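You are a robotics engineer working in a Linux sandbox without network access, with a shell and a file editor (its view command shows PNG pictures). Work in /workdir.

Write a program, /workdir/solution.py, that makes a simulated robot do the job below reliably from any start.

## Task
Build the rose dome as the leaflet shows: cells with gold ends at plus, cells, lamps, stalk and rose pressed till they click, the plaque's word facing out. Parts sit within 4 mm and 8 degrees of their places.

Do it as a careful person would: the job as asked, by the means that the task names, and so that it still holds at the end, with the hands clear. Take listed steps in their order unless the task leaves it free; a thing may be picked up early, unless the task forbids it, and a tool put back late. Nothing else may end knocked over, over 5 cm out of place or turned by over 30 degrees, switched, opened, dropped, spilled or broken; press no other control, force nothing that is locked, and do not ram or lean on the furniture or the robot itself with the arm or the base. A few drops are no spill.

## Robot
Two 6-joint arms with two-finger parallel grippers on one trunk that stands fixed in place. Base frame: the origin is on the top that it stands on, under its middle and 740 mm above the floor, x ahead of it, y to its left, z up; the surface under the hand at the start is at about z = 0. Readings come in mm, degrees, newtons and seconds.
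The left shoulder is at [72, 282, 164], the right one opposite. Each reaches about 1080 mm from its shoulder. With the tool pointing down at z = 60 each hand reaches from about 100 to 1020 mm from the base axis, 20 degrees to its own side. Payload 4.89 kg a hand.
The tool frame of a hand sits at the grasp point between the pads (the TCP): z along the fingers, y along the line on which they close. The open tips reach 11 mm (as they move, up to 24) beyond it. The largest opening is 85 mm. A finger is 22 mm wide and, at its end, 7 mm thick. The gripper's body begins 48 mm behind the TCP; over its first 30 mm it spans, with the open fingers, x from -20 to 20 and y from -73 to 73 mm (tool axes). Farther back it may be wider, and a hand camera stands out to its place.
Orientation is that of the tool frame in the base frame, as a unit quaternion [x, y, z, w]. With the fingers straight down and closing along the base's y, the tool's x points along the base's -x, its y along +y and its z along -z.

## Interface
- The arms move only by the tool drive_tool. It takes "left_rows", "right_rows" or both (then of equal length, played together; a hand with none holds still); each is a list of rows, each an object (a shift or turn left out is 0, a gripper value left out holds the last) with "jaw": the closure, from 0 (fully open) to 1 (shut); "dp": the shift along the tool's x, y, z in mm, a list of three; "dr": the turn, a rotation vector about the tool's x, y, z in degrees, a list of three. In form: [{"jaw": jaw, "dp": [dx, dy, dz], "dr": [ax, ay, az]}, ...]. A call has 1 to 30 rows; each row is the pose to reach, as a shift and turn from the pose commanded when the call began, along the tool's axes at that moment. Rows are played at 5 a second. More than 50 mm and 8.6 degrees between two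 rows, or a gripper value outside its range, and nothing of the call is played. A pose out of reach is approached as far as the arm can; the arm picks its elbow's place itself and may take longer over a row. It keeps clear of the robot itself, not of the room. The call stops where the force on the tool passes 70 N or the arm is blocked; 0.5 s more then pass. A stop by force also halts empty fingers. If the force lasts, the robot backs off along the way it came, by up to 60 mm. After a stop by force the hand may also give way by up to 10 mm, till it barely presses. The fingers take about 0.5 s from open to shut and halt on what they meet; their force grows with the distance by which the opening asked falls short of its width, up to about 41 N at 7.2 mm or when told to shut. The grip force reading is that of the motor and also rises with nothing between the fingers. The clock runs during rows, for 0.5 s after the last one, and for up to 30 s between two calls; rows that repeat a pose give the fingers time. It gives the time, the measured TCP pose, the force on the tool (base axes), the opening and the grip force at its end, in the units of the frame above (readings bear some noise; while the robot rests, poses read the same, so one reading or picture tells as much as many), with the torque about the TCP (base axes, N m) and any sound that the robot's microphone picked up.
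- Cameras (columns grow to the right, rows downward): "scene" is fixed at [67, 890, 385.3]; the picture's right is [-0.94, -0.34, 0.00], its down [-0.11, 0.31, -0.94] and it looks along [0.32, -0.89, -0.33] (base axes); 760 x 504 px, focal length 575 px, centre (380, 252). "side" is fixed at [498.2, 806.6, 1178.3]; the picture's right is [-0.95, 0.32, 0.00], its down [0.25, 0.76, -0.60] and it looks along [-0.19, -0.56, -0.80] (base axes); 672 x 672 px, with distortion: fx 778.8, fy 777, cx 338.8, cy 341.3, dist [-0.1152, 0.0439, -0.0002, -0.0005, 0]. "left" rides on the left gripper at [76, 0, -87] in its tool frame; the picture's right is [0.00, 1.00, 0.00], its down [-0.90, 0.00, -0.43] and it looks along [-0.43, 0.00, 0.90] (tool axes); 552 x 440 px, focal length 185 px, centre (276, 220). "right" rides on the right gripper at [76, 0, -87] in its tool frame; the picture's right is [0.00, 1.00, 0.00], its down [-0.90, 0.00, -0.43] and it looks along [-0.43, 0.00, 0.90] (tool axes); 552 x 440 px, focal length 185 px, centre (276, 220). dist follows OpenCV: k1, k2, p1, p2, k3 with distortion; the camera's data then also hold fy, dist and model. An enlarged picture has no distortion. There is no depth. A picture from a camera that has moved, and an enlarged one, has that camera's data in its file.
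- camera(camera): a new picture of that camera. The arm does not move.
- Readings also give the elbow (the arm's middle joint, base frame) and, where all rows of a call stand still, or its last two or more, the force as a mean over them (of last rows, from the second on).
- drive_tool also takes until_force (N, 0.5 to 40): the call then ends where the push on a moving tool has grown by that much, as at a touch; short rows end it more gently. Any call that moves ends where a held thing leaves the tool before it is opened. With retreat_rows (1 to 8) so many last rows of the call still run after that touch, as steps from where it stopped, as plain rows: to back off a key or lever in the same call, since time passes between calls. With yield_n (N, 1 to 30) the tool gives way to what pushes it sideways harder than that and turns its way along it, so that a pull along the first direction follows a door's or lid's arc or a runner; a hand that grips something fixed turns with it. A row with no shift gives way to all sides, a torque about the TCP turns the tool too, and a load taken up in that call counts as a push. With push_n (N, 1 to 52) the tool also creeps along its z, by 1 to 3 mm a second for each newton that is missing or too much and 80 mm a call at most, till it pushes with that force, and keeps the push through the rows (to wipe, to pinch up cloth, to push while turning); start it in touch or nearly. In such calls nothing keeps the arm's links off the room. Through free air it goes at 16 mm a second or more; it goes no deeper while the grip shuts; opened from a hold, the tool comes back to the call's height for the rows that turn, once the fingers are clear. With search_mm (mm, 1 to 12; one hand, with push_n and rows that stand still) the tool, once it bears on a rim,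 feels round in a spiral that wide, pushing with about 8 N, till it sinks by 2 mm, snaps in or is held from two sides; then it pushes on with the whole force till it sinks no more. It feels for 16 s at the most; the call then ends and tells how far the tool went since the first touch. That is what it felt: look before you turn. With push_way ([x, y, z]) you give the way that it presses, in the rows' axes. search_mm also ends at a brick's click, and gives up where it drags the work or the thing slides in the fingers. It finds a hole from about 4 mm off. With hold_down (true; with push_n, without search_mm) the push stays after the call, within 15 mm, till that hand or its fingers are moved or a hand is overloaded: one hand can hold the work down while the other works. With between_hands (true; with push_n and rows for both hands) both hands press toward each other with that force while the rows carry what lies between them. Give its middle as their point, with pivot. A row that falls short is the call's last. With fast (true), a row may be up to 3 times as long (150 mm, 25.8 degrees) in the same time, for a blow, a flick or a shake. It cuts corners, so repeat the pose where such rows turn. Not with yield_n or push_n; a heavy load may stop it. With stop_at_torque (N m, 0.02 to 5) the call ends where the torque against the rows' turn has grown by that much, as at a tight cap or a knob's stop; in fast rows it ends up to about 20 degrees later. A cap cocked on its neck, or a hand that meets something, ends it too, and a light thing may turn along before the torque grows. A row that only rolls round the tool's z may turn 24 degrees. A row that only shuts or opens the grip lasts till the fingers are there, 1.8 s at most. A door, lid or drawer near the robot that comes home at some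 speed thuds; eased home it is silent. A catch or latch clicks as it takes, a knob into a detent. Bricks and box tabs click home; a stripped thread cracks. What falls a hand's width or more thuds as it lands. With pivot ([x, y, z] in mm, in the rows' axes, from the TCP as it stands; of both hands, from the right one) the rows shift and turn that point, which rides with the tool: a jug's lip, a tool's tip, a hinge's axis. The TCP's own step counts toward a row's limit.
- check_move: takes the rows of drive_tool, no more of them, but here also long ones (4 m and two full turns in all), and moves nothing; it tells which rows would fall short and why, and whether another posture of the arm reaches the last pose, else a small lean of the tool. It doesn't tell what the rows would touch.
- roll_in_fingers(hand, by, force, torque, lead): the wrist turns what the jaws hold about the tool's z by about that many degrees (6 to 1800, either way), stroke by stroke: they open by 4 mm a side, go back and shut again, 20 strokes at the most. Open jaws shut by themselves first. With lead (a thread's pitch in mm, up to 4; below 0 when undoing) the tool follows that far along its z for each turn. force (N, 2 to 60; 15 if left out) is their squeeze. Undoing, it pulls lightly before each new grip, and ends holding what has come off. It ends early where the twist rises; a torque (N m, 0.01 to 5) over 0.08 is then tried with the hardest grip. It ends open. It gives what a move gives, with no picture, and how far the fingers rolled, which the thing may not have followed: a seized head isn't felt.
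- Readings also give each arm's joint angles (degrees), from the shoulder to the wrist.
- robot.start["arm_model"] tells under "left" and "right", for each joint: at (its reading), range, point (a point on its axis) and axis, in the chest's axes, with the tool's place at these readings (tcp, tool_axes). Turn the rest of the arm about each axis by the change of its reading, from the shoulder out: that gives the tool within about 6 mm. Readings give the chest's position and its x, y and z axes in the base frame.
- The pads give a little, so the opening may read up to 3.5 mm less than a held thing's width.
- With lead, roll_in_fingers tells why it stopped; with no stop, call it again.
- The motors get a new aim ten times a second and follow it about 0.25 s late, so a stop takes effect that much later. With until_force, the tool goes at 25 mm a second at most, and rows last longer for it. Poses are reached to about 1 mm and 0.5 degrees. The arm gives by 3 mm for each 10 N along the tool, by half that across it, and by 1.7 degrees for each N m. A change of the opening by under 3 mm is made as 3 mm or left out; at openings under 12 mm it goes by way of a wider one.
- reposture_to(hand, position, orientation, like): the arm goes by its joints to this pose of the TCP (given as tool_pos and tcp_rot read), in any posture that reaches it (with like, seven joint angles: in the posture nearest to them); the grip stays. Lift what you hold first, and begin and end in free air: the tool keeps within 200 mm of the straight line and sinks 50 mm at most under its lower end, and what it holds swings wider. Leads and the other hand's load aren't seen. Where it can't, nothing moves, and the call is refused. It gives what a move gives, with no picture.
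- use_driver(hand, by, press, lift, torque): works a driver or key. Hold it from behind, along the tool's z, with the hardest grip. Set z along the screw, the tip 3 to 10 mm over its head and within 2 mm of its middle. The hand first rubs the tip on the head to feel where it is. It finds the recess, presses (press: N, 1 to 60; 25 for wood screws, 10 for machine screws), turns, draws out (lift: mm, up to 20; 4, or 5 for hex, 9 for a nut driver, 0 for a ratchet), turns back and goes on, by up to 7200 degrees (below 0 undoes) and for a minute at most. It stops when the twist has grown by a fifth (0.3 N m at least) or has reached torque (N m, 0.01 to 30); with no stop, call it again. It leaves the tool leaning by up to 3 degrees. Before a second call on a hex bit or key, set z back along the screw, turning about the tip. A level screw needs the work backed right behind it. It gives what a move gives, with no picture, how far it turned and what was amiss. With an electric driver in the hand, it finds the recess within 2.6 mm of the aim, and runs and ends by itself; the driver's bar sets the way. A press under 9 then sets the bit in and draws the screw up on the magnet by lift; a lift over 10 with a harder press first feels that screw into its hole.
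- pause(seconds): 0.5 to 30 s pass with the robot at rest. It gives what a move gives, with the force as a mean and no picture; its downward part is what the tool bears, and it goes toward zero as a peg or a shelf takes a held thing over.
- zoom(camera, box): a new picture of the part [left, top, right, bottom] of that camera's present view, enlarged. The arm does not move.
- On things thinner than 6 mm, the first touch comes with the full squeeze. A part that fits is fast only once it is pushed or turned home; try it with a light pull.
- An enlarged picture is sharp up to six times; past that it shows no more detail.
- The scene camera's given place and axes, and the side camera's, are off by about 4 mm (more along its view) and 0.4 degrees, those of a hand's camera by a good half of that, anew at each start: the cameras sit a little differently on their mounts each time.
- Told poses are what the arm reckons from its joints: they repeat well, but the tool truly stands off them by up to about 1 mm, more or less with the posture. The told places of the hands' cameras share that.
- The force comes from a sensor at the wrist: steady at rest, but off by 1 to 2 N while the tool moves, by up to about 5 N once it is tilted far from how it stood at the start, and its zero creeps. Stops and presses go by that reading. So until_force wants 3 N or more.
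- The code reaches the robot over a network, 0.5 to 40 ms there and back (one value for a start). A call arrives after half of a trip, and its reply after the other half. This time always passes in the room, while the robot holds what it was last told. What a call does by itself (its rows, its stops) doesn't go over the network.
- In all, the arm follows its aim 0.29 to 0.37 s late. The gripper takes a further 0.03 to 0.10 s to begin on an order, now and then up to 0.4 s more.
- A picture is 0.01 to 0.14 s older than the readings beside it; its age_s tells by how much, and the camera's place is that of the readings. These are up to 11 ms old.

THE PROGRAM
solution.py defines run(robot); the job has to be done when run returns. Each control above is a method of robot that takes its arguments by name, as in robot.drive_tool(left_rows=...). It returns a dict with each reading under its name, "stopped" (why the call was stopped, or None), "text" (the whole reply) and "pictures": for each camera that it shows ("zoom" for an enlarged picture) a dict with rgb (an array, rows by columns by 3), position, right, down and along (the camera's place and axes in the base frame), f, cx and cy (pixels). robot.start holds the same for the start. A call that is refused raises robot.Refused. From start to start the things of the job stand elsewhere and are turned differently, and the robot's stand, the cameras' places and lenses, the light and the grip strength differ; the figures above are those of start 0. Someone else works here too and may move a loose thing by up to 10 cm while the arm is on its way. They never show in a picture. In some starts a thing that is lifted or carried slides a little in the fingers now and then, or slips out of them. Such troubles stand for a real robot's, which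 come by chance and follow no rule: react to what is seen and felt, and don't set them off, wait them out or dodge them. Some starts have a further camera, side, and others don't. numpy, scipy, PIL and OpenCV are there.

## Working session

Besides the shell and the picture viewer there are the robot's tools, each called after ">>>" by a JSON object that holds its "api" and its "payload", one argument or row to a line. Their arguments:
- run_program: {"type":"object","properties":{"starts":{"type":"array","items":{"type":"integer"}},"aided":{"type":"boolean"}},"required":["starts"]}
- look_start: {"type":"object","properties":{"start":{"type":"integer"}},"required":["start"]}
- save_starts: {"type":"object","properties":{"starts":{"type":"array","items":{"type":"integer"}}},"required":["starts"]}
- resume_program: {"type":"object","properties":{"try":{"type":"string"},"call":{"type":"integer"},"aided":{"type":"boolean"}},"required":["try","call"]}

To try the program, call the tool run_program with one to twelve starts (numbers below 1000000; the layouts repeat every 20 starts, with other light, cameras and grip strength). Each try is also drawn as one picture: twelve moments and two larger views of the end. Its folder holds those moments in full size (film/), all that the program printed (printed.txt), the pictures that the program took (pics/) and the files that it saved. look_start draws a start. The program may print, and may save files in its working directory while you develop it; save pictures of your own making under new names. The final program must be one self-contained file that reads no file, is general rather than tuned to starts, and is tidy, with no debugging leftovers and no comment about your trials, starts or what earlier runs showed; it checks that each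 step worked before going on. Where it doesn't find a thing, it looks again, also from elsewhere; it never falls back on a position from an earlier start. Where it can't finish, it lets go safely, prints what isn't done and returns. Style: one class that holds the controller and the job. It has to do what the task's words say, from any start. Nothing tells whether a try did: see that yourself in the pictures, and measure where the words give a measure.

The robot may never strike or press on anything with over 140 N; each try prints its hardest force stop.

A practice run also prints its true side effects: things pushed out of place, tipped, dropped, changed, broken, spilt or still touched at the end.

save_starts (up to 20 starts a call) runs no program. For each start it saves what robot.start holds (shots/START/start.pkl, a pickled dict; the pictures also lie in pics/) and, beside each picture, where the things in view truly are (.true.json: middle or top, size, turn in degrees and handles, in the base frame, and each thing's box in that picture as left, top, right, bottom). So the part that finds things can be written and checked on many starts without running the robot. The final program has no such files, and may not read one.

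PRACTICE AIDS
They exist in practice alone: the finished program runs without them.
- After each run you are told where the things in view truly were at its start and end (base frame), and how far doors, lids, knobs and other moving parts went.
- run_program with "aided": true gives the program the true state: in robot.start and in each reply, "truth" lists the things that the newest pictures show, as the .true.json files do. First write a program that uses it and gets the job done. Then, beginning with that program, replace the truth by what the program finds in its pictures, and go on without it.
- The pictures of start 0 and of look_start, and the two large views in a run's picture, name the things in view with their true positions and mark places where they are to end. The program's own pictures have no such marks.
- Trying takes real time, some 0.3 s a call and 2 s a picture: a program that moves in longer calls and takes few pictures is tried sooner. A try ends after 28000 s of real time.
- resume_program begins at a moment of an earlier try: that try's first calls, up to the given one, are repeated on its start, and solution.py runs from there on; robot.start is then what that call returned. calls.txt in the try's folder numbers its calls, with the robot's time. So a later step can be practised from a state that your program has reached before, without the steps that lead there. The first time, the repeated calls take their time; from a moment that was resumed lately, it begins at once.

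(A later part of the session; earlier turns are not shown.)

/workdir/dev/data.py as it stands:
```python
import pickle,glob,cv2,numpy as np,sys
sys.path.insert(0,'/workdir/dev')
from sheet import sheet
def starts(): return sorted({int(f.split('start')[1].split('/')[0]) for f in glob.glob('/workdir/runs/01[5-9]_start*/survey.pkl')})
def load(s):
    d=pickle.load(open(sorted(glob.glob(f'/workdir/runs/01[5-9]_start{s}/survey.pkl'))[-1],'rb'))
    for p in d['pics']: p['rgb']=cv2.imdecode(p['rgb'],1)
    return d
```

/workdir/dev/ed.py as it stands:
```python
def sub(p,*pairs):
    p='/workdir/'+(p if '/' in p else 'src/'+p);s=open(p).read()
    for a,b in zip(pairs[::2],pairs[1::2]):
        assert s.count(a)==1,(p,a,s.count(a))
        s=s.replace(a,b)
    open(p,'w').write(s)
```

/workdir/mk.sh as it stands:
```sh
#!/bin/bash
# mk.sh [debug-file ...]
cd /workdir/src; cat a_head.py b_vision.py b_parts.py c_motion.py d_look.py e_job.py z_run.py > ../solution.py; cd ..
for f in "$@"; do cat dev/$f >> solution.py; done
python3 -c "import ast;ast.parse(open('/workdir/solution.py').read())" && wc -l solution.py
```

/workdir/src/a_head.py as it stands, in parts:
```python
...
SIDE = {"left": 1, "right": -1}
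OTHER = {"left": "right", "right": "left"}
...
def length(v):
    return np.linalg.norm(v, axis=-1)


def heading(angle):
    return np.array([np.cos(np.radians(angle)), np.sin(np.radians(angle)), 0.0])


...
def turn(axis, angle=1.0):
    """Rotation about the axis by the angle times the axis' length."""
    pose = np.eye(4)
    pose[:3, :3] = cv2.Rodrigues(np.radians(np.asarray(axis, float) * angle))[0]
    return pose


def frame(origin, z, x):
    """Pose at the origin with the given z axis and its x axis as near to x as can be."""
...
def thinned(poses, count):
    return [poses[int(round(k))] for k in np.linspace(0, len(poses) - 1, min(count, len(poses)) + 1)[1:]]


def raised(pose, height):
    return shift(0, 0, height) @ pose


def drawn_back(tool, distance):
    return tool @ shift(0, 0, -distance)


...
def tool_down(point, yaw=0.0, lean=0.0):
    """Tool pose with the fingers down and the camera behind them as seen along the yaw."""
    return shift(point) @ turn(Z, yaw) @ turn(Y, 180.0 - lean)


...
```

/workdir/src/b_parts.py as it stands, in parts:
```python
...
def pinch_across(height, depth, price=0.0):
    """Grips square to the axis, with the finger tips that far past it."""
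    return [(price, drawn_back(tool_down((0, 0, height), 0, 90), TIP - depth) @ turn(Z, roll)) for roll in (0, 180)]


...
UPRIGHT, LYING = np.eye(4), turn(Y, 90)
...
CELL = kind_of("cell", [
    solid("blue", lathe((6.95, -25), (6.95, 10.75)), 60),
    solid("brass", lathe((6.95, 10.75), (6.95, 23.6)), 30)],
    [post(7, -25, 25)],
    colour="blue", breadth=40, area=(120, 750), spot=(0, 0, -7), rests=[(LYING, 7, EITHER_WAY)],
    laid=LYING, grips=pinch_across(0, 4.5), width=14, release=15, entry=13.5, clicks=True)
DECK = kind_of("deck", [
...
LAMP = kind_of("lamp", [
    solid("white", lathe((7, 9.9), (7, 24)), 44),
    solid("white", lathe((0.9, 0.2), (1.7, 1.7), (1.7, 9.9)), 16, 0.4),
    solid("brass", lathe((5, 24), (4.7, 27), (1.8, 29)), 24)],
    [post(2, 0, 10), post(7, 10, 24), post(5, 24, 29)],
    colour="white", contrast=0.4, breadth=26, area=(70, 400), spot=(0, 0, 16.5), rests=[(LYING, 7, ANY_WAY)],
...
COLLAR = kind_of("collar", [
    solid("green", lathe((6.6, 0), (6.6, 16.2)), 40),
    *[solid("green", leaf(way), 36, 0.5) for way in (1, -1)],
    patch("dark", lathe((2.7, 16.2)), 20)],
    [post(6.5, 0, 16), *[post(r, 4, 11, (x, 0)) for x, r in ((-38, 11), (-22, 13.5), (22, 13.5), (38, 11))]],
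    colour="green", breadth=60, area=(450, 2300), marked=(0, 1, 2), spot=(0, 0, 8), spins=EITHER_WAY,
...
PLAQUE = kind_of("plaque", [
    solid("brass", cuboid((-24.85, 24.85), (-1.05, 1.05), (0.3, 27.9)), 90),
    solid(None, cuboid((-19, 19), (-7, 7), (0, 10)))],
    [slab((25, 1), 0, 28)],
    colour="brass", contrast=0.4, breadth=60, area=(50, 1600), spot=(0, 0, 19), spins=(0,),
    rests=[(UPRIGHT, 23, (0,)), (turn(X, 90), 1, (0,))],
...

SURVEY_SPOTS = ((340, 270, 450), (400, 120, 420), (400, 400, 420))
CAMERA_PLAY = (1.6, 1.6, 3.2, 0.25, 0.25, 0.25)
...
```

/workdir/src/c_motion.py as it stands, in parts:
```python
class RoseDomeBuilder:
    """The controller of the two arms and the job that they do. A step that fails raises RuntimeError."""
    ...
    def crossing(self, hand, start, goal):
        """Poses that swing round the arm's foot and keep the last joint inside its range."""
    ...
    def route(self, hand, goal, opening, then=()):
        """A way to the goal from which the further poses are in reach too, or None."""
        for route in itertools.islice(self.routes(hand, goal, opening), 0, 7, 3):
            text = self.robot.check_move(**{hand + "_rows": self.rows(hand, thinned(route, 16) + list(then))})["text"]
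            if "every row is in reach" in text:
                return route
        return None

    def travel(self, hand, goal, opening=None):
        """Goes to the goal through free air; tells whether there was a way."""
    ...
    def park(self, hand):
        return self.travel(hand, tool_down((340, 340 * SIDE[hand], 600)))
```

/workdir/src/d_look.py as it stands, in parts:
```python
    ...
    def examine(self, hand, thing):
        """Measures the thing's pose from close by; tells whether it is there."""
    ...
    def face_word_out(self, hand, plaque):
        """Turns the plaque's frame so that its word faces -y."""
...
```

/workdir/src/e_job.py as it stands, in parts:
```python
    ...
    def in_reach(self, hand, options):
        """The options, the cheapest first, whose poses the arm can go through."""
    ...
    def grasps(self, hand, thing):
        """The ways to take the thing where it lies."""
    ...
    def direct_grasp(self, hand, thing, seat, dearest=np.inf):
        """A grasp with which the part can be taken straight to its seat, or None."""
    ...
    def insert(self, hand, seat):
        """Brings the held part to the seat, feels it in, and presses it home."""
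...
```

```bash
cd /workdir; cat src/e_job.py src/z_run.py; cat dev/x_debug.py dev/mock.py dev/ed.py dev/js.py dev/x_cells.py
```

```text
    # ------------------------------------------------------------ planning

    def in_reach(self, hand, options):
        """The options, the cheapest first, whose poses the arm can go through."""
        refused = []
        for option in sorted(options, key=lambda option: option.price):
            wrist = place(drawn_back(option.tool, 200))
            if sum(length(wrist - other) < 25 for other in refused) < 2 and len(refused) < 16:
                if self.route(hand, option.poses[0], option.opening, option.poses[1:]):
                    yield option
                else:
                    refused.append(wrist)

    def effort(self, hand, tool):
        return angle_between(tool[:3, 2], -Z) / 40 + abs(self.roll_of(hand, tool)) / 200

    def grasps(self, hand, thing):
        """The ways to take the thing where it lies."""
        kind, options = thing.kind, []
        for (style, (price, grip)), spin in itertools.product(enumerate(kind.grips), kind.spins):
            tool = thing.pose @ turn(Z, spin) @ grip
            poses = [drawn_back(tool, APPROACH), tool, raised(tool, LIFT)]
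            if tool[2, 2] > -0.35 or not all(self.arm_clear(hand, pose, kind.width + 12, ignore=thing) for pose in poses):
                continue
            price += self.effort(hand, tool) + 3 * sum(
                length(np.concatenate(twist(inverse(tool) @ other))) < 12 for other in self.failed_grasps)
            for play, narrow in ((12, 0), (7, 0.5), (4, 1.5)):
                gap = self.clearance(moved_spheres(tool, finger_spheres(kind.width + play)), ignore=thing)
                if gap > -2.5:
                    options.append(SimpleNamespace(price=price + narrow + 2 * max(0, 0.5 - gap), tool=tool, poses=poses,
                                                   opening=kind.width + play, style=style, grip=inverse(turn(Z, spin) @ grip)))
                if gap > 0.5:
                    break
        return options

    def placings(self, hand, kind, grip, pose):
        """The ways to bring a part that is held in this grip to the pose."""
        options = []
        for spin in kind.spins:
            tool = pose @ turn(Z, spin) @ inverse(grip)
            poses = [raised(tool, kind.hover), tool, drawn_back(tool, APPROACH)]
            if tool[2, 2] < -0.35 and all(self.arm_clear(hand, step, kind.release, margin=1.0) for step in poses):
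                gap = self.clearance(moved_spheres(tool, finger_spheres(kind.release - 1)))
                if gap > -2.5:
                    options.append(SimpleNamespace(price=self.effort(hand, tool) + max(0, 0.5 - gap), tool=tool, poses=poses,
                                                   opening=kind.release, spin=spin))
        return options

    def placing(self, hand, kind, grip, pose):
        return next(self.in_reach(hand, self.placings(hand, kind, grip, pose)), None)

    def direct_grasp(self, hand, thing, seat, dearest=np.inf):
        """A grasp with which the part can be taken straight to its seat, or None."""
        kind, goal, options = thing.kind, self.base.pose @ seat, []
        prices = {}
        for grasp in self.grasps(hand, thing):
            if grasp.style not in prices:
                prices[grasp.style] = min((way.price for way in self.placings(hand, kind, grasp.grip, goal)), default=np.inf)
            if grasp.price < dearest and prices[grasp.style] < np.inf:
                grasp.price += prices[grasp.style]
                options.append(grasp)
        return next((grasp for grasp in self.in_reach(hand, options) if self.placing(hand, kind, grasp.grip, goal)), None)

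    def free_spots(self, hand, radius):
        """Level places with that much room on the hand's side, the handiest first."""
        disc = cuboid(np.arange(-radius, radius, 4), np.arange(-radius, radius, 4), (2,))
        disc = disc[length(disc) < radius]
        grid = cuboid(range(220, 500, 40), SIDE[hand] * np.arange(60, 500, 40), (0, BOARD))
        for spot in sorted(grid, key=lambda spot: length(spot - (380, 250 * SIDE[hand], 0))):
            if np.all(abs(self.gaps(spot + disc) - 2) < 0.5):
                yield spot

    def resting(self, hand, seat):
        """A way to lay the held part down from where it can be taken to its seat; failing that, any way."""
        kind, grip = self.held[hand].kind, self.held[hand].grip
        spots = list(itertools.islice(self.free_spots(hand, kind.size / 2 + 22), 0, 12, 3))
        for handy, spot, yaw in itertools.product((True, False), spots, range(0, 360, 30)):
            pose = turn(Z, yaw) @ kind.laid
            pose = shift(spot - (*place(pose, kind.spot)[:2], place(pose, kind.skin)[:, 2].min())) @ pose
            if self.placings(hand, kind, grip, pose) and (
                    not handy or self.direct_grasp(hand, SimpleNamespace(kind=kind, pose=pose), seat, dearest=2.6)):
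                way = self.placing(hand, kind, grip, pose)
                if way:
                    return way
        return None

    # ------------------------------------------------------------ handling a part

    def pick(self, hand, thing, grasp):
        """Takes the thing and lifts it, checking that it is still there and then that it is held."""
        kind = thing.kind
        if not self.travel(hand, grasp.poses[0], grasp.opening):
            raise RuntimeError("there is no way to the " + kind.name)
        view = self.look(hand, spot_of(thing), 1.3 * kind.size + 25)
        pose, support, _ = fit(kind, thing.pose, [view], (1.5, 1.5, 0.3, 0.5, 0.5, 2), (4, 2, 1.2))
        if support < 0.35 or length(place(pose, kind.spot) - spot_of(thing)) > 3.5:
            raise RuntimeError("the %s is no longer where it was" % kind.name)
        tool = pose @ inverse(grasp.grip)
        self.failed_grasps.append(grasp.tool)
        if not self.move(hand, drawn_back(tool, 18), step=5, until_force=5):
            self.move(hand, tool, step=2, until_force=4)
        short = length(place(tool) - place(self.aim[hand]))
        if short > 2.5:
            raise RuntimeError("the fingers met something on their way to the " + kind.name)
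        grip = inverse(self.measured(hand)) @ pose
        self.set_opening(hand, kind.squeeze)
        if not max(0.6, kind.width - 3.5) < self.width(hand) < kind.width + 4:
            raise RuntimeError("the fingers did not close on the " + kind.name)
        self.failed_grasps.pop()
        self.loose = [other for other in self.loose if other is not thing]
        self.held[hand] = SimpleNamespace(kind=kind, grip=centred(grip, grasp.grip))
        self.move(hand, raised(self.aim[hand], LIFT), step=6)

    def check_grip(self, hand, view):
        """Measures how the part sits in the fingers."""
        held = self.held[hand]
        if self.width(hand) < max(0.6, held.kind.width - 4.5):
            raise RuntimeError("the %s slipped out of the fingers" % held.kind.name)
        view.camera = inverse(view.tool) @ view.camera
        held.grip = fit(held.kind, held.grip, [view], IN_FINGERS, (6, 4, 2, 1.2))[0]

    def aim_at_base(self, hand):
        """Measures the held part and the base from where the hand stands."""
        held = self.held[hand]
        size = 1.3 * held.kind.size + 25
        self.check_grip(hand, self.look(hand, place(self.measured(hand) @ held.grip, held.kind.skin.mean(0)), size))
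        view = self.look(hand, place(self.base.pose, BASE.spot), 190, self.assembly(hand))
        pose, support, _ = fit(BASE, self.base.pose, [view], (2, 2, 0.01, 0.01, 0.01, 1.5), (5, 3, 2, 1.2))
        if support < 0.4:
            return False
        self.base.pose = pose
        return True

    def insert(self, hand, seat):
        """Brings the held part to the seat, feels it in, and presses it home."""
        held = self.held[hand]
        kind = held.kind
        for spot in SURVEY_SPOTS:
            way = self.placing(hand, kind, held.grip, self.base.pose @ seat)
            if way is None or not self.travel(hand, way.poses[0]):
                raise RuntimeError("the %s can't be brought to its place as it is held" % kind.name)
            if self.aim_at_base(hand):
                break
            self.survey(hand, spot)
        else:
            raise RuntimeError("the base is not to be seen")
        for aside in SEARCH:
            goal = shift(self.base.pose[:3, :3] @ aside) @ self.base.pose @ seat @ turn(Z, way.spin) @ inverse(held.grip)
            above = max(kind.entry + 3, self.aim[hand][2, 3] - goal[2, 3])
            self.move(hand, raised(goal, above), step=5)
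            if not self.move(hand, raised(goal, kind.entry + 3), step=5, until_force=4):
                self.move(hand, raised(goal, -3), step=1.2, until_force=9 if kind.clicks else 4)
            if self.press_home(hand, kind, goal):
                return
            self.move(hand, raised(self.aim[hand], 6), step=3)
            self.aim_at_base(hand)
        raise RuntimeError("the %s does not go into its place" % kind.name)

    def press_home(self, hand, kind, goal):
        """Presses on where the part is past the rim; tells whether it went home."""
        height = lambda: self.measured(hand)[2, 3] - goal[2, 3]
        force = lambda: self.reply[hand + "_contact_force"][2]
        if not kind.clicks:
            return height() < 2
        while self.clicks == self.held[hand].clicks:
            if force() > (HARDEST_PRESS if height() < kind.entry - 2.5 else 11) or height() < -4:
                self.move(hand, raised(self.aim[hand], self.measured(hand)[2, 3] - self.aim[hand][2, 3]), step=3)
                return False
            self.move(hand, raised(self.aim[hand], -2), step=1)
        return True

    def let_go(self, hand, opening):
        """Eases off, opens the fingers and draws them back."""
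        self.move(hand, raised(self.aim[hand], max(0, self.reply[hand + "_contact_force"][2] - 2) / STIFFNESS), step=3)
        self.set_opening(hand, opening)
        self.held[hand] = None
        self.move(hand, drawn_back(self.aim[hand], APPROACH), step=8)

    def set_down(self, hand, seat):
        """Lays the held part on a free place."""
        kind = self.held[hand].kind
        way = self.resting(hand, seat)
        if way and self.travel(hand, way.poses[0]):
            self.move(hand, raised(way.tool, 8), step=5, until_force=4)
        self.move(hand, raised(self.aim[hand], -60), step=2, until_force=3)
        self.let_go(hand, kind.width + 10)

    # ------------------------------------------------------------ the job

    def find(self, kind):
        """Looks for a loose part of this kind, also from elsewhere; returns it with the hands, the nearer first."""
        self.sought = kind
        for spot in SURVEY_SPOTS:
            known = [thing for thing in self.loose if thing.kind is kind]
            hands = sorted(HANDS, key=lambda hand: -SIDE[hand] * spot_of(known[0])[1]) if known else HANDS
            for hand in hands:
                self.survey(hand, spot)
                found = [thing for thing in self.loose if thing.kind is kind and SIDE[hand] * spot_of(thing)[1] > -40]
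                if found:
                    thing = min(found, key=lambda thing: length(spot_of(thing) - place(self.base.pose)) + 300 * sum(
                        length(spot_of(thing) - point) < 20 for point in self.awkward))
                    self.awkward.append(spot_of(thing))
                    return thing, sorted(HANDS, key=lambda hand: -SIDE[hand] * spot_of(thing)[1])
        raise RuntimeError("no %s is to be seen" % kind.name)

    def try_part(self, kind, seat):
        thing, hands = self.find(kind)
        for hand in hands:
            self.park(OTHER[hand])
            if not self.examine(hand, thing):
                raise RuntimeError("the %s is not where it seemed to be" % kind.name)
            if kind is PLAQUE:
                self.face_word_out(hand, thing)
            grasp = self.direct_grasp(hand, thing, seat)
            if grasp:
                self.pick(hand, thing, grasp)
                self.held[hand].clicks = self.clicks
                self.insert(hand, seat)
                self.fitted.append(SimpleNamespace(kind=kind, seat=seat))
                self.wanted[kind.name] -= 1
                self.let_go(hand, kind.release)
                return True
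            grasp = next(self.in_reach(hand, self.grasps(hand, thing)), None) if kind in (LAMP, COLLAR) or hand == hands[1] else None
            if grasp:
                self.pick(hand, thing, grasp)
                self.set_down(hand, seat)
                return False
        raise RuntimeError("the %s can't be taken as it lies" % kind.name)

    def recover(self, seat):
        for hand in HANDS:
            if self.held[hand] and self.width(hand) > max(0.6, self.held[hand].kind.width - 4.5):
                self.move(hand, raised(self.aim[hand], LIFT), step=8)
                self.set_down(hand, seat)
            self.held[hand] = None
            if self.aim[hand][2, 3] < 200:
                self.set_opening(hand, min(WIDEST, self.width(hand) + 8))
                self.move(hand, raised(self.aim[hand], LIFT), step=8)

    def fit_part(self, kind, seat):
        for _ in range(ATTEMPTS):
            try:
                if self.try_part(kind, seat):
                    return
            except RuntimeError as trouble:
                print(trouble)
                self.recover(seat)
        raise RuntimeError("the %s could not be fitted" % kind.name)

    def build(self):
        self.take_stock()
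        self.calibrate("right")
        view = self.calibrate("left")[0]
        steps = [(CELL, frame((0, bay, 13.5), self.plus_end(view, bay) * X, -Z)) for bay in BAYS]
        steps += [(DECK, shift(0, 0, 24)), (LAMP, shift(SOCKETS[0], 0, 20)), (LAMP, shift(SOCKETS[2], 0, 20)),
                  (STALK, shift(0, 0, 20)), (COLLAR, shift(0, 0, 54.5)), (ROSE, shift(0, 0, 85.5)),
                  (PLAQUE, shift(0, -86, 6)), (DOME, shift(0, 0, 24))]
        for kind, seat in steps:
            self.fit_part(kind, seat)
        for hand in HANDS:
            self.park(hand)


def run(robot):
    RoseDomeBuilder(robot).build()

# ======== development only ========
import time as _time, pickle as _pickle, traceback as _tb
np.set_printoptions(precision=1, suppress=True, linewidth=200)
_LOG = open("log.txt", "w")
def log(*a):
    print(*[round(float(x), 2) if isinstance(x, (float, np.floating)) else x for x in a], file=_LOG, flush=True)
TAGS = {"base": "dome base", "cell": "battery cell", "lamp": "lamp plug", "deck": "moss deck", "stalk": "rose stalk", "collar": "rose leaf collar", "rose": "velvet rose head", "plaque": "brass plaque", "dome": "clear dome"}
CENTRE = {"base": (0, -13.5, 15), "cell": (0, 0, 0), "lamp": (0, 0, 14.5), "deck": (0, 0, 9), "stalk": (0, 0, 38), "collar": (0, 0, 8.5), "rose": (0, 0, 26.5), "plaque": (0, 0, 14), "dome": (0, 0, 80)}
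_STATE = SimpleNamespace(truth=[], n=0, b=None, tag="", depth=0)
class Spy:
    def __init__(s, robot): s._r = robot; s.start = robot.start; s.Refused = robot.Refused
    def __getattr__(s, name):
        f = getattr(s._r, name)
        def g(**k):
            r = f(**k); _STATE.n += 1
            if r.get("truth"): _STATE.truth = r["truth"]
            if name == "drive_tool":
                h = "left" if "left_rows" in k else "right"
                if _STATE.depth or r["stopped"] or r.get("heard"):
                    log("    #%d" % _STATE.n, h[0], np.array(r[h + "_tool_pos"]), "F", np.array(r[h + "_contact_force"]), "w", r[h + "_width"], r[h + "_finger_force"], r.get("heard") or "", "TOUCH" if "lies on the row" in (r["stopped"] or "") else (r["stopped"] or "")[:150])
            if name == "check_move" and "every row is in reach" not in r["text"]: log("    check:", r["text"][:170].replace("\n", " "))
            return r
        return g
def versus(kind, pose):
    c = place(pose, CENTRE.get(kind.name, (0, 0, 0)))
    T = [t for t in _STATE.truth if t["name"] == TAGS.get(kind.name)]
    tilt = angle_between(pose[:3, 2], Z)
    if not T: return "%s tilt %.1f" % (c, tilt)
    t = min(T, key=lambda t: length(np.array(t["centre"]) - c))
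    yaw = "" if kind.round else " dyaw %.1f" % wrap(bearing(pose[:3, 0]) - t["yaw"], 180 if kind in (DECK, COLLAR) else 360)
    return "%s err %s tilt %.1f/%s%s" % (c, c - t["centre"], tilt, t["tilt"], yaw)
_make_view, _fit = make_view, fit
def make_view(picture, *a):
    v = _make_view(picture, *a); v.rgb = picture["rgb"]; return v
def draw(name, kind, pose, views):
    ims = []
    for v in views:
        im = v.rgb.copy(); im[v.free == 0] = im[v.free == 0] * 0.75 + (0, 0, 50)
        for sh, pt, px, n in contour(kind, pose, v):
            for q in px: cv2.circle(im, tuple(np.round(q * 8).astype(int).tolist()), 9, (255, 0, 255), -1, cv2.LINE_AA, 3)
        ims.append(cv2.copyMakeBorder(im, 0, max(0, 450 - im.shape[0]), 0, 0, 0)[:450])
    cv2.imwrite("v%04d_%s_%s.jpg" % (_STATE.n, name, kind.name), np.hstack(ims)[..., ::-1])
def fit(kind, seed, views, *a, **k):
    import sys
    out = _fit(kind, seed, views, *a, **k)
    who = sys._getframe(1).f_code.co_name
    if who == "<genexpr>": who = sys._getframe(2).f_code.co_name
    if who in vars(RoseDomeBuilder) and who not in ("update_things", "find_base"):
        pose, move = out[0], twist(inverse(seed) @ out[0])
        if who == "check_grip":
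            move = (place(pose, kind.spot) - place(seed, kind.spot), twist(pose @ inverse(seed))[1]); pose = views[0].tool @ pose
        log("  #%d" % _STATE.n, who, kind.name, "sup", out[1], "moved", move[0], move[1], versus(kind, pose))
        draw(who, kind, out[0], views)
        if KEEP and who in KEEP:
            _pickle.dump(dict(kind=kind.name, seed=seed, pose=out[0], truth=_STATE.truth, views=[dict(rgb=cv2.imencode(".png", v.rgb)[1], free=cv2.imencode(".png", v.free)[1], camera=v.camera, f=v.f, centre=v.centre, tool=v.tool) for v in views], gains=_STATE.b.gains, widths={h: _STATE.b.width(h) for h in HANDS}), open("k%04d_%s_%s.pkl" % (_STATE.n, who, kind.name), "wb"))
    return out
KEEP = ("check_grip", "aim_at_base", "pick", "face_word_out", "examine", "confirm")
def _wrap(name, loud=False, show=lambda r: ""):
    if not hasattr(RoseDomeBuilder, name): return
    f = getattr(RoseDomeBuilder, name)
    def g(self, *a, **k):
        log("#%d t%.0f r%.0f" % (_STATE.n, self.reply["time"], _time.time() - _STATE.t0), name, *[x if isinstance(x, (str, int)) else getattr(getattr(x, "kind", x), "name", "") for x in a])
        _STATE.depth += loud
        try:
            r = f(self, *a, **k)
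        except RuntimeError as e:
            log("  !!", name, e); raise
        finally:
            _STATE.depth -= loud
        if show(r): log("  ->", show(r))
        return r
    setattr(RoseDomeBuilder, name, g)
for _n in ("calibrate", "try_part", "recover", "set_down", "re_lay"): _wrap(_n)
for _n in ("pick", "insert", "let_go"): _wrap(_n, True)
_wrap("direct_grasp", show=lambda g: g and "price %.1f open %s tilt %.0f az %.0f" % (g.price, g.opening, angle_between(g.tool[:3, 2], -Z), bearing(-g.tool[:3, 0])))
_wrap("update_things", show=lambda r: " ".join("%s%s%.2f" % (t.kind.name, np.round(spot_of(t)).astype(int), t.score) for t in _STATE.b.loose))
_press = RoseDomeBuilder.press_home
def _p(self, hand, kind, goal):
    h0 = self.measured(hand)[2, 3] - goal[2, 3]; r = _press(self, hand, kind, goal)
    log("  press", kind.name, "touch", h0, "end", self.measured(hand)[2, 3] - goal[2, 3], "off", place(self.measured(hand))[:2] - place(goal)[:2], r); return r
RoseDomeBuilder.press_home = _p
def run(robot):
    _STATE.t0 = _time.time(); _STATE.truth = robot.start.get("truth") or []
    b = _STATE.b = RoseDomeBuilder(Spy(robot))
    try: b.build()
    except BaseException:
        log(_tb.format_exc()); print(_tb.format_exc()[-300:])
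    log("END #%d t%.0f r%.0f cpu%.0f" % (_STATE.n, b.reply["time"], _time.time() - _STATE.t0, _time.process_time()))
import sys;sys.path.insert(0,'/workdir/dev')
from data import *
import time
exec(''.join(open('/workdir/src/'+f).read() for f in ('a_head.py','b_vision.py','b_parts.py','c_motion.py','d_look.py','e_job.py')))
np.set_printoptions(precision=1,suppress=True,linewidth=200)
NAMES={'dome base':BASE,'battery cell':CELL,'lamp plug':LAMP,'moss deck':DECK,'rose stalk':STALK,'rose leaf collar':COLLAR,'velvet rose head':ROSE,'brass plaque':PLAQUE,'clear dome':DOME}
def true_pose(K,t):
    c=np.array(t['centre']);T=shift(c)@turn(Z,t['yaw'])
    if K is BASE: return T@shift(0,13.5,-15)
    if K is CELL: return T@turn(Y,90)
    if K is LAMP: P=T@turn(X,90)@shift(0,0,-14.5); return frame(place(P),P[:3,2],-Z)
    return T@shift(0,0,-t['size'][2]/2)
def builder(s):
    d=load(s);st=dict(d['start']);st['pictures']={}
    for h in HANDS:
        p=[p for p in d['pics'] if p['tag']=='full' and p['hand']==h][0]
        T=shift(st[h+'_tool_pos']);T[:3,:3]=Rotation.from_quat(st[h+'_tcp_rot']).as_matrix()
        C=T@inverse(p['tool'])@camera_pose(p)
        st['pictures'][h]=dict(p,position=C[:3,3],right=C[:3,0],along=C[:3,2])
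    r=SimpleNamespace(start=st,check_move=lambda **k:dict(text='every row is in reach'))
    b=RoseDomeBuilder(r)
    for h in HANDS: b.aim[h]=tool_down((340,270*SIDE[h],300))
    for t in d['truth'].values():
        P=shift(np.array(t['centre'])*(1,1,0))@turn(Z,t['yaw']+90)
        if 'leaflet' in t['name']: b.leaflet=P@shift(-96,0,0)
        elif 'board' in t['name']:
            h='left' if 'parts' in t['name'] else 'right'; b.boards[h]=SimpleNamespace(kind=BOARDS[h],pose=P)
        elif t['name']=='dome base': b.base=SimpleNamespace(kind=BASE,pose=true_pose(BASE,t))
        else:
            K=NAMES[t['name']];P=true_pose(K,t)
            if not any(o.kind is K and length(place(o.pose)-place(P))<75 and K not in (CELL,LAMP) or o.kind is K and length(place(o.pose)-place(P))<8 for o in b.loose): b.loose.append(SimpleNamespace(kind=K,pose=P,score=1))
    return b
STEPS=[(CELL, frame((0, bay, 13.5), X, -Z)) for bay in BAYS]+[(DECK, shift(0, 0, 24)), (LAMP, shift(SOCKETS[0], 0, 20)), (LAMP, shift(SOCKETS[2], 0, 20)),(STALK, shift(0, 0, 20)), (COLLAR, shift(0, 0, 54.5)), (ROSE, shift(0, 0, 85.5)),(PLAQUE, shift(0, -86, 6)), (DOME, shift(0, 0, 24))]
if __name__=='__main__':
  for s in map(int,sys.argv[1:]) if sys.argv[1:] else starts():
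    b=builder(s);o=[];t0=time.time()
    for K,seat in STEPS:
        th=[t for t in b.loose if t.kind is K][0];h='left' if spot_of(th)[1]>0 else 'right'
        g=b.direct_grasp(h,th,seat)
        o.append('%s:%s'%(K.name[:2],'%.1f'%g.price if g else 'NONE(%d)'%len(b.grasps(h,th))))
        b.loose=[t for t in b.loose if t is not th];b.fitted.append(SimpleNamespace(kind=K,seat=seat))
    print(s,*o,'%.0fs'%(time.time()-t0))
def sub(p,*pairs):
    p='/workdir/'+(p if '/' in p else 'src/'+p);s=open(p).read()
    for a,b in zip(pairs[::2],pairs[1::2]):
        assert s.count(a)==1,(p,a,s.count(a))
        s=s.replace(a,b)
    open(p,'w').write(s)
import sys,glob,cv2,os
sys.path.insert(0,'/workdir/dev')
from sheet import sheet
# js.py cols scale patterns...
cols,scale=int(sys.argv[1]),float(sys.argv[2])
fs=sorted(f for p in sys.argv[3:] for f in glob.glob(p))
ims=[];labs=[]
for f in fs:
    im=cv2.imread(f)[...,::-1]
    n=max(1,round(im.shape[1]/552))
    w=im.shape[1]//n
    for k in range(n): ims.append(im[:,k*w:(k+1)*w]);labs.append((os.path.dirname(f).split('start')[-1]+' ' if '/' in f else '')+os.path.basename(f)[1:-4])
sheet(ims,'/tmp/a.png',cols,scale,labs)

def run(robot):
    b=RoseDomeBuilder(robot)
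    def ok(h,T):
        if b.arm_spheres(h,T,22) is None: m='-'
        else: m='+'
        up=raised(T,200)
        if b.arm_spheres(h,up,22) is None and 0: return m+'?'
        t=robot.check_move(**{h+'_rows':b.rows(h,thinned(b.crossing(h,b.aim[h],up),10)+[drawn_back(T,45),T,raised(T,40)])})['text']
        if 'every row' in t: return m+'Y'
        rows=t.split('row ')[1].split('(')[0]
        return m+('b' if 'body' in t else 'o' if 'other arm' in t else 'r')+('' if any(k in rows for k in ('11','12','13')) else '!')
    out={}
    b.travel('right',tool_down((400,-200,300)))
    for pk in ((340,340,600),(250,200,650),(330,220,640),(190,250,660),(420,200,600)):
        r=b.travel('left',tool_down(pk));print(pk,r,b.reply['left_joint angles'],b.reply['left_elbow'])
        o=[]
        for s,x,y,yaw in [(24, 251, 385, -90), (25, 208, 281, -92), (26, 210, 296, -93), (27, 251, 335, -90), (28, 252, 410, -98), (29, 212, 407, -81), (30, 211, 339, -91), (31, 246, 403, -89), (32, 204, 313, -83), (33, 251, 335, -90), (34, 205, 367, -92), (35, 217, 374, -86), (36, 255, 279, -91), (37, 248, 412, -97), (38, 239, 382, -109), (39, 187, 299, -87), (40, 212, 399, -81), (41, 256, 410, -96), (42, 263, 428, -90), (43, 246, 443, -100)]:
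            if x>250: continue
            P=frame((x,y,15),heading(yaw),-Z)
            o.append('%d:'%s+''.join(ok('right',P@g)[1:] for pr,g in CELL.grips))
        print(*o,'| survey',b.route('right',tool_down((340,-270,450)),85) is not None,'base',[b.route('right',tool_down((x,y,330)),85) is not None for x,y in ((210,100),(400,100),(300,0))])
```

View /workdir/start0/pics/000_side.png

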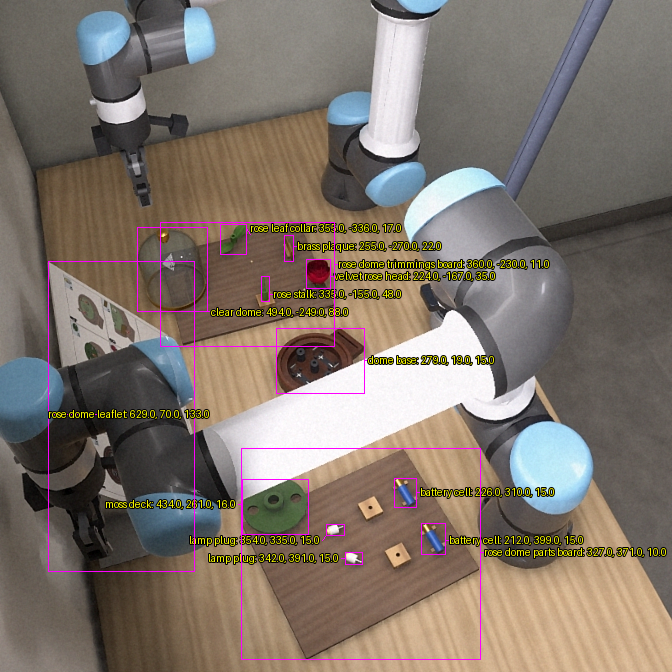

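```bash
cd /workdir; ls runs; cat runs/022*/printed.txt | head -40; cat runs/021*/printed.txt | head -60; python3 dev/mock.py 2>&1 | tail -22
```

```text
002_start0
003_start0
004_start4
005_start0
006_start0
007_start0
008_start0
009_start7
010_start7
011_start7
012_start7
013_start20
013_start21
013_start22
014_start24
014_start25
015_start24
015_start25
016_start26
016_start27
016_start28
016_start29
016_start30
016_start31
016_start32
016_start33
016_start34
017_start35
017_start36
017_start37
017_start38
017_start39
017_start40
017_start41
017_start42
017_start43
018_start7
019_start7
020_start7
021_start7
022_start7
(340, 340, 600) True [-11.2, -16.8, 0.0, 63.0, 46.1, 90.1, -11.3] [-59.1, 389.1, 571.1]
25:oo 26:oo 29:oo 30:oo 31:YY 32:oo 34:oo 35:Yo 37:YY 38:rY 39:oo 40:oo 43:rr | survey True base [True, True, True]
(250, 200, 650) True [21.8, -10.8, 0.0, 48.3, 37.3, 90.0, 21.7] [-17.0, 443.0, 581.0]
25:YY 26:YY 29:oo 30:YY 31:YY 32:YY 34:oo 35:YY 37:YY 38:rY 39:YY 40:oo 43:rr | survey True base [True, True, True]
(330, 220, 640) True [13.1, -6.5, 0.0, 47.4, 40.9, 90.0, 13.0] [12.0, 424.2, 585.8]
25:YY 26:YY 29:oo 30:YY 31:YY 32:YY 34:oo 35:YY 37:YY 38:rY 39:oo 40:oo 43:rr | survey True base [True, True, True]
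(190, 250, 660) True [14.0, -18.7, 0.0, 49.9, 31.4, 90.1, 13.8] [-73.9, 445.9, 567.0]
25:YY 26:YY 29:oo 30:YY 31:YY 32:YY 34:oo 35:YY 37:YY 38:rY 39:YY 40:oo 43:rr | survey True base [True, True, True]
(420, 200, 600) True [13.0, 0.4, 0.0, 49.3, 49.5, 90.2, 12.9] [61.1, 413.0, 589.1]
25:YY 26:YY 29:oo 30:YY 31:YY 32:YY 34:oo 35:YY 37:YY 38:rY 39:YY 40:oo 43:rr | survey True base [True, True, True]
(24, 251, 385, -90) -b -b -b -b +Y | -b -b -b -b +Y | +Y | +Y
(25, 208, 281, -92) -b -b -b -b +Y | -b -b -b -b +Y | +o | +o
(26, 210, 296, -93) -b -b -b -b +Y | -b -b -b -b +Y | +o | +o
(27, 251, 335, -90) -b -b -b -r +Y | -b -b -b -b +Y | +Y | +Y
(28, 252, 410, -98) -b -b -b -b +Y | -b -b -b -b +Y | +Y | +Y
(29, 212, 407, -81) -b -b -b -b -b | -b -b -b -b -b | +o | +o
(30, 211, 339, -91) -b -b -b -r +b | -b -b -b -b +b | +o | +o
(31, 246, 403, -89) -b -b -b -b +Y | -b -b -b -b +Y | +Y | +Y
(32, 204, 313, -83) -b -b -b -b +b | -b -b -b -b +b | +o | +o
(33, 251, 335, -90) -b -b -b -r +Y | -b -b -b -b +Y | +Y | +Y
(34, 205, 367, -92) -b -b -b -r -b | -b -b -b -b -b | +o | +o
(35, 217, 374, -86) -b -b -b -b +b | -b -b -b -b +b | +Y | +o
(36, 255, 279, -91) +Y -b -b -b +Y | +Y -b -b -b +Y | +Y | +Y
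(37, 248, 412, -97) -b -b -b -b +Y | -b -b -b -b +Y | +Y | +Y
(38, 239, 382, -109) -b -b -b -b +Y | -b -b -b -b +Y | -r | +Y
(39, 187, 299, -87) -b -b -b -b +b | -b -b -b -b +b | +o | +o
(40, 212, 399, -81) -b -b -b -b -b | -b -b -b -b -b | +o | +o
(41, 256, 410, -96) -b -b -b -b +Y | -b -b -b -b +Y | +Y | +Y
(42, 263, 428, -90) -b -b -b -b +Y | -b -b -b -b +Y | +r! | +r!
(43, 246, 443, -100) -b -b -b -b +Y | -b -b -b -b +Y | +r | +r
24 ce:8.1 ce:7.9 de:0.2 la:NONE(6) la:8.6 st:0.0 co:0.5 ro:0.0 pl:2.2 do:0.0 3s
25 ce:7.8 ce:2.7 de:0.2 la:2.8 la:2.3 st:0.0 co:NONE(0) ro:1.1 pl:2.9 do:0.0 4s
26 ce:8.0 ce:2.7 de:0.6 la:2.3 la:2.6 st:0.1 co:NONE(0) ro:1.1 pl:2.9 do:0.1 4s
27 ce:8.1 ce:2.9 de:0.6 la:NONE(14) la:NONE(10) st:0.0 co:0.4 ro:0.0 pl:2.4 do:0.0 3s
28 ce:7.9 ce:8.0 de:0.6 la:2.9 la:NONE(14) st:0.0 co:4.7 ro:0.1 pl:2.2 do:0.0 4s
29 ce:NONE(0) ce:7.9 de:0.2 la:2.6 la:2.3 st:0.0 co:0.5 ro:0.1 pl:2.3 do:0.1 5s
30 ce:8.0 ce:7.8 de:0.2 la:3.6 la:NONE(14) st:0.1 co:5.0 ro:0.0 pl:2.2 do:0.1 4s
31 ce:7.8 ce:8.0 de:0.6 la:2.7 la:2.9 st:0.1 co:1.4 ro:0.1 pl:2.7 do:0.0 4s
32 ce:8.0 ce:3.4 de:0.7 la:NONE(6) la:2.4 st:0.1 co:0.5 ro:0.1 pl:2.1 do:0.0 4s
33 ce:7.7 ce:2.7 de:0.4 la:NONE(8) la:3.7 st:0.0 co:NONE(0) ro:0.1 pl:2.6 do:0.1 3s
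34 ce:NONE(0) ce:8.0 de:0.5 la:2.6 la:NONE(0) st:0.0 co:0.3 ro:0.0 pl:2.2 do:0.0 4s
35 ce:7.8 ce:7.8 de:0.4 la:NONE(11) la:2.9 st:0.1 co:2.9 ro:0.0 pl:2.6 do:0.0 4s
36 ce:2.8 ce:2.9 de:0.5 la:3.1 la:2.5 st:0.1 co:0.3 ro:0.1 pl:2.4 do:0.0 4s
37 ce:9.5 ce:8.2 de:0.8 la:NONE(14) la:NONE(0) st:0.0 co:0.3 ro:0.0 pl:2.4 do:0.0 3s
38 ce:8.1 ce:8.1 de:0.5 la:2.4 la:2.8 st:0.1 co:0.4 ro:0.1 pl:2.2 do:0.0 4s
39 ce:8.1 ce:2.7 de:0.8 la:2.7 la:7.1 st:0.0 co:NONE(0) ro:0.0 pl:2.5 do:0.0 4s
40 ce:NONE(0) ce:7.8 de:0.1 la:2.4 la:2.8 st:0.1 co:0.6 ro:0.1 pl:2.4 do:0.1 4s
41 ce:7.7 ce:7.8 de:0.6 la:NONE(6) la:2.3 st:0.1 co:NONE(0) ro:0.1 pl:2.6 do:0.0 4s
42 ce:8.1 ce:8.1 de:0.7 la:2.7 la:2.9 st:0.1 co:1.2 ro:0.0 pl:2.1 do:0.0 4s
43 ce:8.0 ce:8.1 de:0.4 la:4.1 la:2.7 st:0.1 co:0.5 ro:0.0 pl:2.4 do:0.0 4s
```

```bash
cd /workdir; cat > dev/x_cells.py <<'EOF'

def run(robot):
    b=RoseDomeBuilder(robot)
    def ok(h,T):
        up=raised(T,200)
        t=robot.check_move(**{h+'_rows':b.rows(h,thinned(b.crossing(h,b.aim[h],up),10)+[drawn_back(T,45),T,raised(T,40)])})['text']
        if 'every row' in t: return 'Y'
        rows=t.split('row ')[1].split('(')[0]
        return ('b' if 'body' in t else 'o' if 'other arm' in t else 'r')+('' if any(k in rows for k in ('11','12','13')) else '!')
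    b.travel('right',tool_down((400,-200,300)))
    for pk in ((250,200,650),(190,160,670),(150,140,680),(100,130,700),(220,100,680)):
        r=b.travel('left',tool_down(pk));print(pk,r,b.reply['left_joint angles'],b.reply['left_elbow'])
        o=[]
        for s,x,y,yaw in [(29, 212, 407, -81), (34, 205, 367, -92), (39, 187, 299, -87), (40, 212, 399, -81), (43, 246, 443, -100)]:
            P=frame((x,y,15),heading(yaw),-Z)
            o.append('%d:'%s+'/'.join(''.join(ok('right',P@turn(Z,sp)@g) for pr,g in CELL.grips) for sp in (0,-7.5)))
        print(*o,'| survey',b.route('right',tool_down((340,-270,450)),85) is not None,'base',[b.route('right',tool_down((x,y,330)),85) is not None for x,y in ((210,100),(400,100),(300,0),(200,0))])
EOF
./mk.sh x_cells.py
```

```text
1243 solution.py
```

>>> {"api": "run_program", "payload": {
  "starts": [7]
}}

```text
start 7: the program ran to its end; ended at 19 s after 137 calls; force stops 0; side effects: none; picture: runs/023_start7/film.png
truly, at the start (base frame, mm): dome base middle [306.0, 0.0, 15.0], turned 58.0 degrees; moss deck middle [489.0, 360.0, 17.0], turned 158.0 degrees; rose leaf collar middle [310.0, -313.0, 17.0], turned -112.0 degrees; brass plaque middle [249.0, -309.0, 22.0], turned -90.0 degrees; clear dome middle [440.0, -249.0, 88.0], turned -109.0 degrees; battery cell middle [251.0, 335.0, 15.0], turned -90.0 degrees; battery cell middle [251.0, 245.0, 15.0], turned -90.0 degrees; lamp plug middle [312.0, 202.0, 15.0], turned -164.0 degrees; lamp plug middle [512.0, 214.0, 15.0], turned -105.0 degrees; rose stalk middle [329.0, -195.0, 48.0], turned -90.0 degrees; velvet rose head middle [217.0, -189.0, 35.0], turned 111.0 degrees; rose dome leaflet middle [635.0, 5.0, 133.0], turned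 -90.0 degrees; rose dome parts board middle [360.0, 290.0, 10.0], turned -90.0 degrees; rose dome trimmings board middle [354.0, -270.0, 11.0], turned -90.0 degrees
truly, at the end (base frame, mm): dome base middle [306.0, 0.0, 15.0], turned 58.0 degrees; moss deck middle [489.0, 360.0, 17.0], turned 158.0 degrees; rose leaf collar middle [310.0, -313.0, 17.0], turned -112.0 degrees; brass plaque middle [249.0, -309.0, 22.0], turned -90.0 degrees; clear dome middle [440.0, -249.0, 88.0], turned -109.0 degrees; battery cell middle [251.0, 335.0, 15.0], turned -90.0 degrees; battery cell middle [251.0, 245.0, 15.0], turned -90.0 degrees; lamp plug middle [312.0, 202.0, 15.0], turned -164.0 degrees; lamp plug middle [512.0, 214.0, 15.0], turned -105.0 degrees; rose stalk middle [329.0, -195.0, 48.0], turned -90.0 degrees; velvet rose head middle [217.0, -189.0, 35.0], turned 111.0 degrees; rose dome trimmings board middle [354.0, -270.0, 11.0], turned -90.0 degrees; rose dome leaflet middle [635.0, 5.0, 133.0], turned -90.0 degrees
(250, 200, 650) True [21.8, -10.6, 0.0, 48.1, 37.2, 90.0, 21.6] [-15.1, 443.1, 582.1]
29:oo/YY 34:oo/YY 39:YY/YY 40:oo/YY 43:rr/rr | survey True base [True, True, True, True]
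(190, 160, 670) True [35.8, -7.6, 0.0, 40.9, 33.0, 89.9, 35.6] [11.0, 447.0, 585.0]
29:oo/YY 34:oo/YY 39:YY/YY 40:oo/YY 43:rr/rr | survey True base [True, True, True, True]
(150, 140, 680) True [45.1, -5.4, 0.0, 36.5, 31.0, 90.1, 44.9] [26.9, 443.0, 586.9]
29:oo/YY 34:oo/YY 39:YY/YY 40:oo/YY 43:rr/rr | survey True base [True, True, True, True]
(100, 130, 700) True [54.8, -1.1, 0.0, 26.7, 25.4, 90.0, 54.7] [50.1, 422.9, 589.0]
29:oo/YY 34:bo/YY 39:YY/YY 40:oo/YY 43:rr/rr | survey True base [True, True, True, True]
(220, 100, 680) True [41.5, 3.9, 0.0, 27.5, 31.2, 90.1, 41.3] [77.0, 396.1, 588.0]
29:oo/YY 34:oo/YY 39:YY/YY 40:oo/YY 43:rr/rr | survey True base [True, True, True, True]
```

```bash
cd /workdir; cat > /tmp/e.py <<'EOF'
import sys;sys.path.insert(0,'/workdir/dev')
from ed import sub
sub('b_parts.py',"""    laid=LYING, grips=pinch_across(0, 4.5), width=14, release=15, entry=13.5, clicks=True)""",
"""    spins=np.arange(0, 360, 7.5), grips=pinch_across(0, 4.5) + pinch_across(0, 3, 2),
    laid=LYING, width=14, release=15, entry=13.5, clicks=True)""",
"SURVEY_SPOTS = (","PARKING_SPOT = (250, 200, 650)\nSURVEY_SPOTS = (")
sub('c_motion.py',"tool_down((340, 340 * SIDE[hand], 600))","tool_down(np.multiply(PARKING_SPOT, (1, SIDE[hand], 1)))")
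sub('e_job.py',"""            if sum(length(wrist - other) < 25 for other in refused) < 2 and len(refused) < 16:
""","""            if sum(length(wrist - other) < 20 for other in refused) < 2 and len(refused) < 16:
                self.park(OTHER[hand])
""",
"""        for hand in hands:
            self.park(OTHER[hand])
            if not self.examine(hand, thing):
                raise RuntimeError("the %s is not where it seemed to be" % kind.name)
            if kind is PLAQUE:
                self.face_word_out(hand, thing)
            grasp = self.direct_grasp(hand, thing, seat)
""","""        if not self.examine(hands[0], thing):
            raise RuntimeError("the %s is not where it seemed to be" % kind.name)
        if kind is PLAQUE:
            self.face_word_out(hands[0], thing)
        for dearest, hand in itertools.product((3.5, 6), hands):
            grasp = self.direct_grasp(hand, thing, seat, dearest)
""",
"""            grasp = next(self.in_reach(hand, self.grasps(hand, thing)), None) if kind in (LAMP, COLLAR) or hand == hands[1] else None
""","""        for hand in hands:
            grasp = next(self.in_reach(hand, self.grasps(hand, thing)), None)
""")
EOF
python3 /tmp/e.py; ./mk.sh x_debug.py
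```

```text
1318 solution.py
```

>>> {"api": "run_program", "payload": {
  "starts": [7],
  "aided": true
}}

```text
start 7: the program ran to its end; ended at 246 s after 204 calls; force stops 0; side effects: dome base is still touched; dome cell1 is still touched; picture: runs/024_start7/film.png
truly, at the start (base frame, mm): dome base middle [306.0, 0.0, 15.0], turned 58.0 degrees; moss deck middle [489.0, 360.0, 17.0], turned 158.0 degrees; rose leaf collar middle [310.0, -313.0, 17.0], turned -112.0 degrees; brass plaque middle [249.0, -309.0, 22.0], turned -90.0 degrees; clear dome middle [440.0, -249.0, 88.0], turned -109.0 degrees; battery cell middle [251.0, 335.0, 15.0], turned -90.0 degrees; battery cell middle [251.0, 245.0, 15.0], turned -90.0 degrees; lamp plug middle [312.0, 202.0, 15.0], turned -164.0 degrees; lamp plug middle [512.0, 214.0, 15.0], turned -105.0 degrees; rose stalk middle [329.0, -195.0, 48.0], turned -90.0 degrees; velvet rose head middle [217.0, -189.0, 35.0], turned 111.0 degrees; rose dome leaflet middle [635.0, 5.0, 133.0], turned -90.0 degrees; rose dome parts board middle [360.0, 290.0, 10.0], turned -90.0 degrees; rose dome trimmings board middle [354.0, -270.0, 11.0], turned -90.0 degrees
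truly, at the end (base frame, mm): dome base middle [286.0, 324.0, 75.0], turned 65.0 degrees; moss deck middle [489.0, 361.0, 17.0], turned 158.0 degrees; rose leaf collar middle [310.0, -313.0, 17.0], turned -112.0 degrees; brass plaque middle [249.0, -309.0, 22.0], turned -90.0 degrees; clear dome middle [440.0, -249.0, 88.0], turned -109.0 degrees; battery cell middle [251.0, 336.0, 15.0], turned -90.0 degrees; battery cell middle [250.0, 344.0, 83.0], turned 66.0 degrees; lamp plug middle [312.0, 203.0, 15.0], turned -164.0 degrees; lamp plug middle [581.0, 271.0, 7.0], turned -145.0 degrees; rose stalk middle [329.0, -195.0, 48.0], turned -90.0 degrees; velvet rose head middle [217.0, -189.0, 35.0], turned 111.0 degrees; rose dome parts board middle [360.0, 291.0, 10.0], turned -90.0 degrees
the cell is no longer where it was
the cell is no longer where it was
the cell is no longer where it was
the cell is not where it seemed to be
n(self.aim[hand], goal, step) + [goal], **options)
           ~~~~~~~~~~^^^^^^^^^^^^^^^^^^^^^^^^^^^^^^^^^^^^^^^^^^^^^^^^^^^^^^^^^^^^^^^
  File "solution.py", line 741, in drive
    raise RuntimeError("the %s hand was stopped: %s" % (hand, stop))
RuntimeError: the left hand was stopped: out of reach
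```

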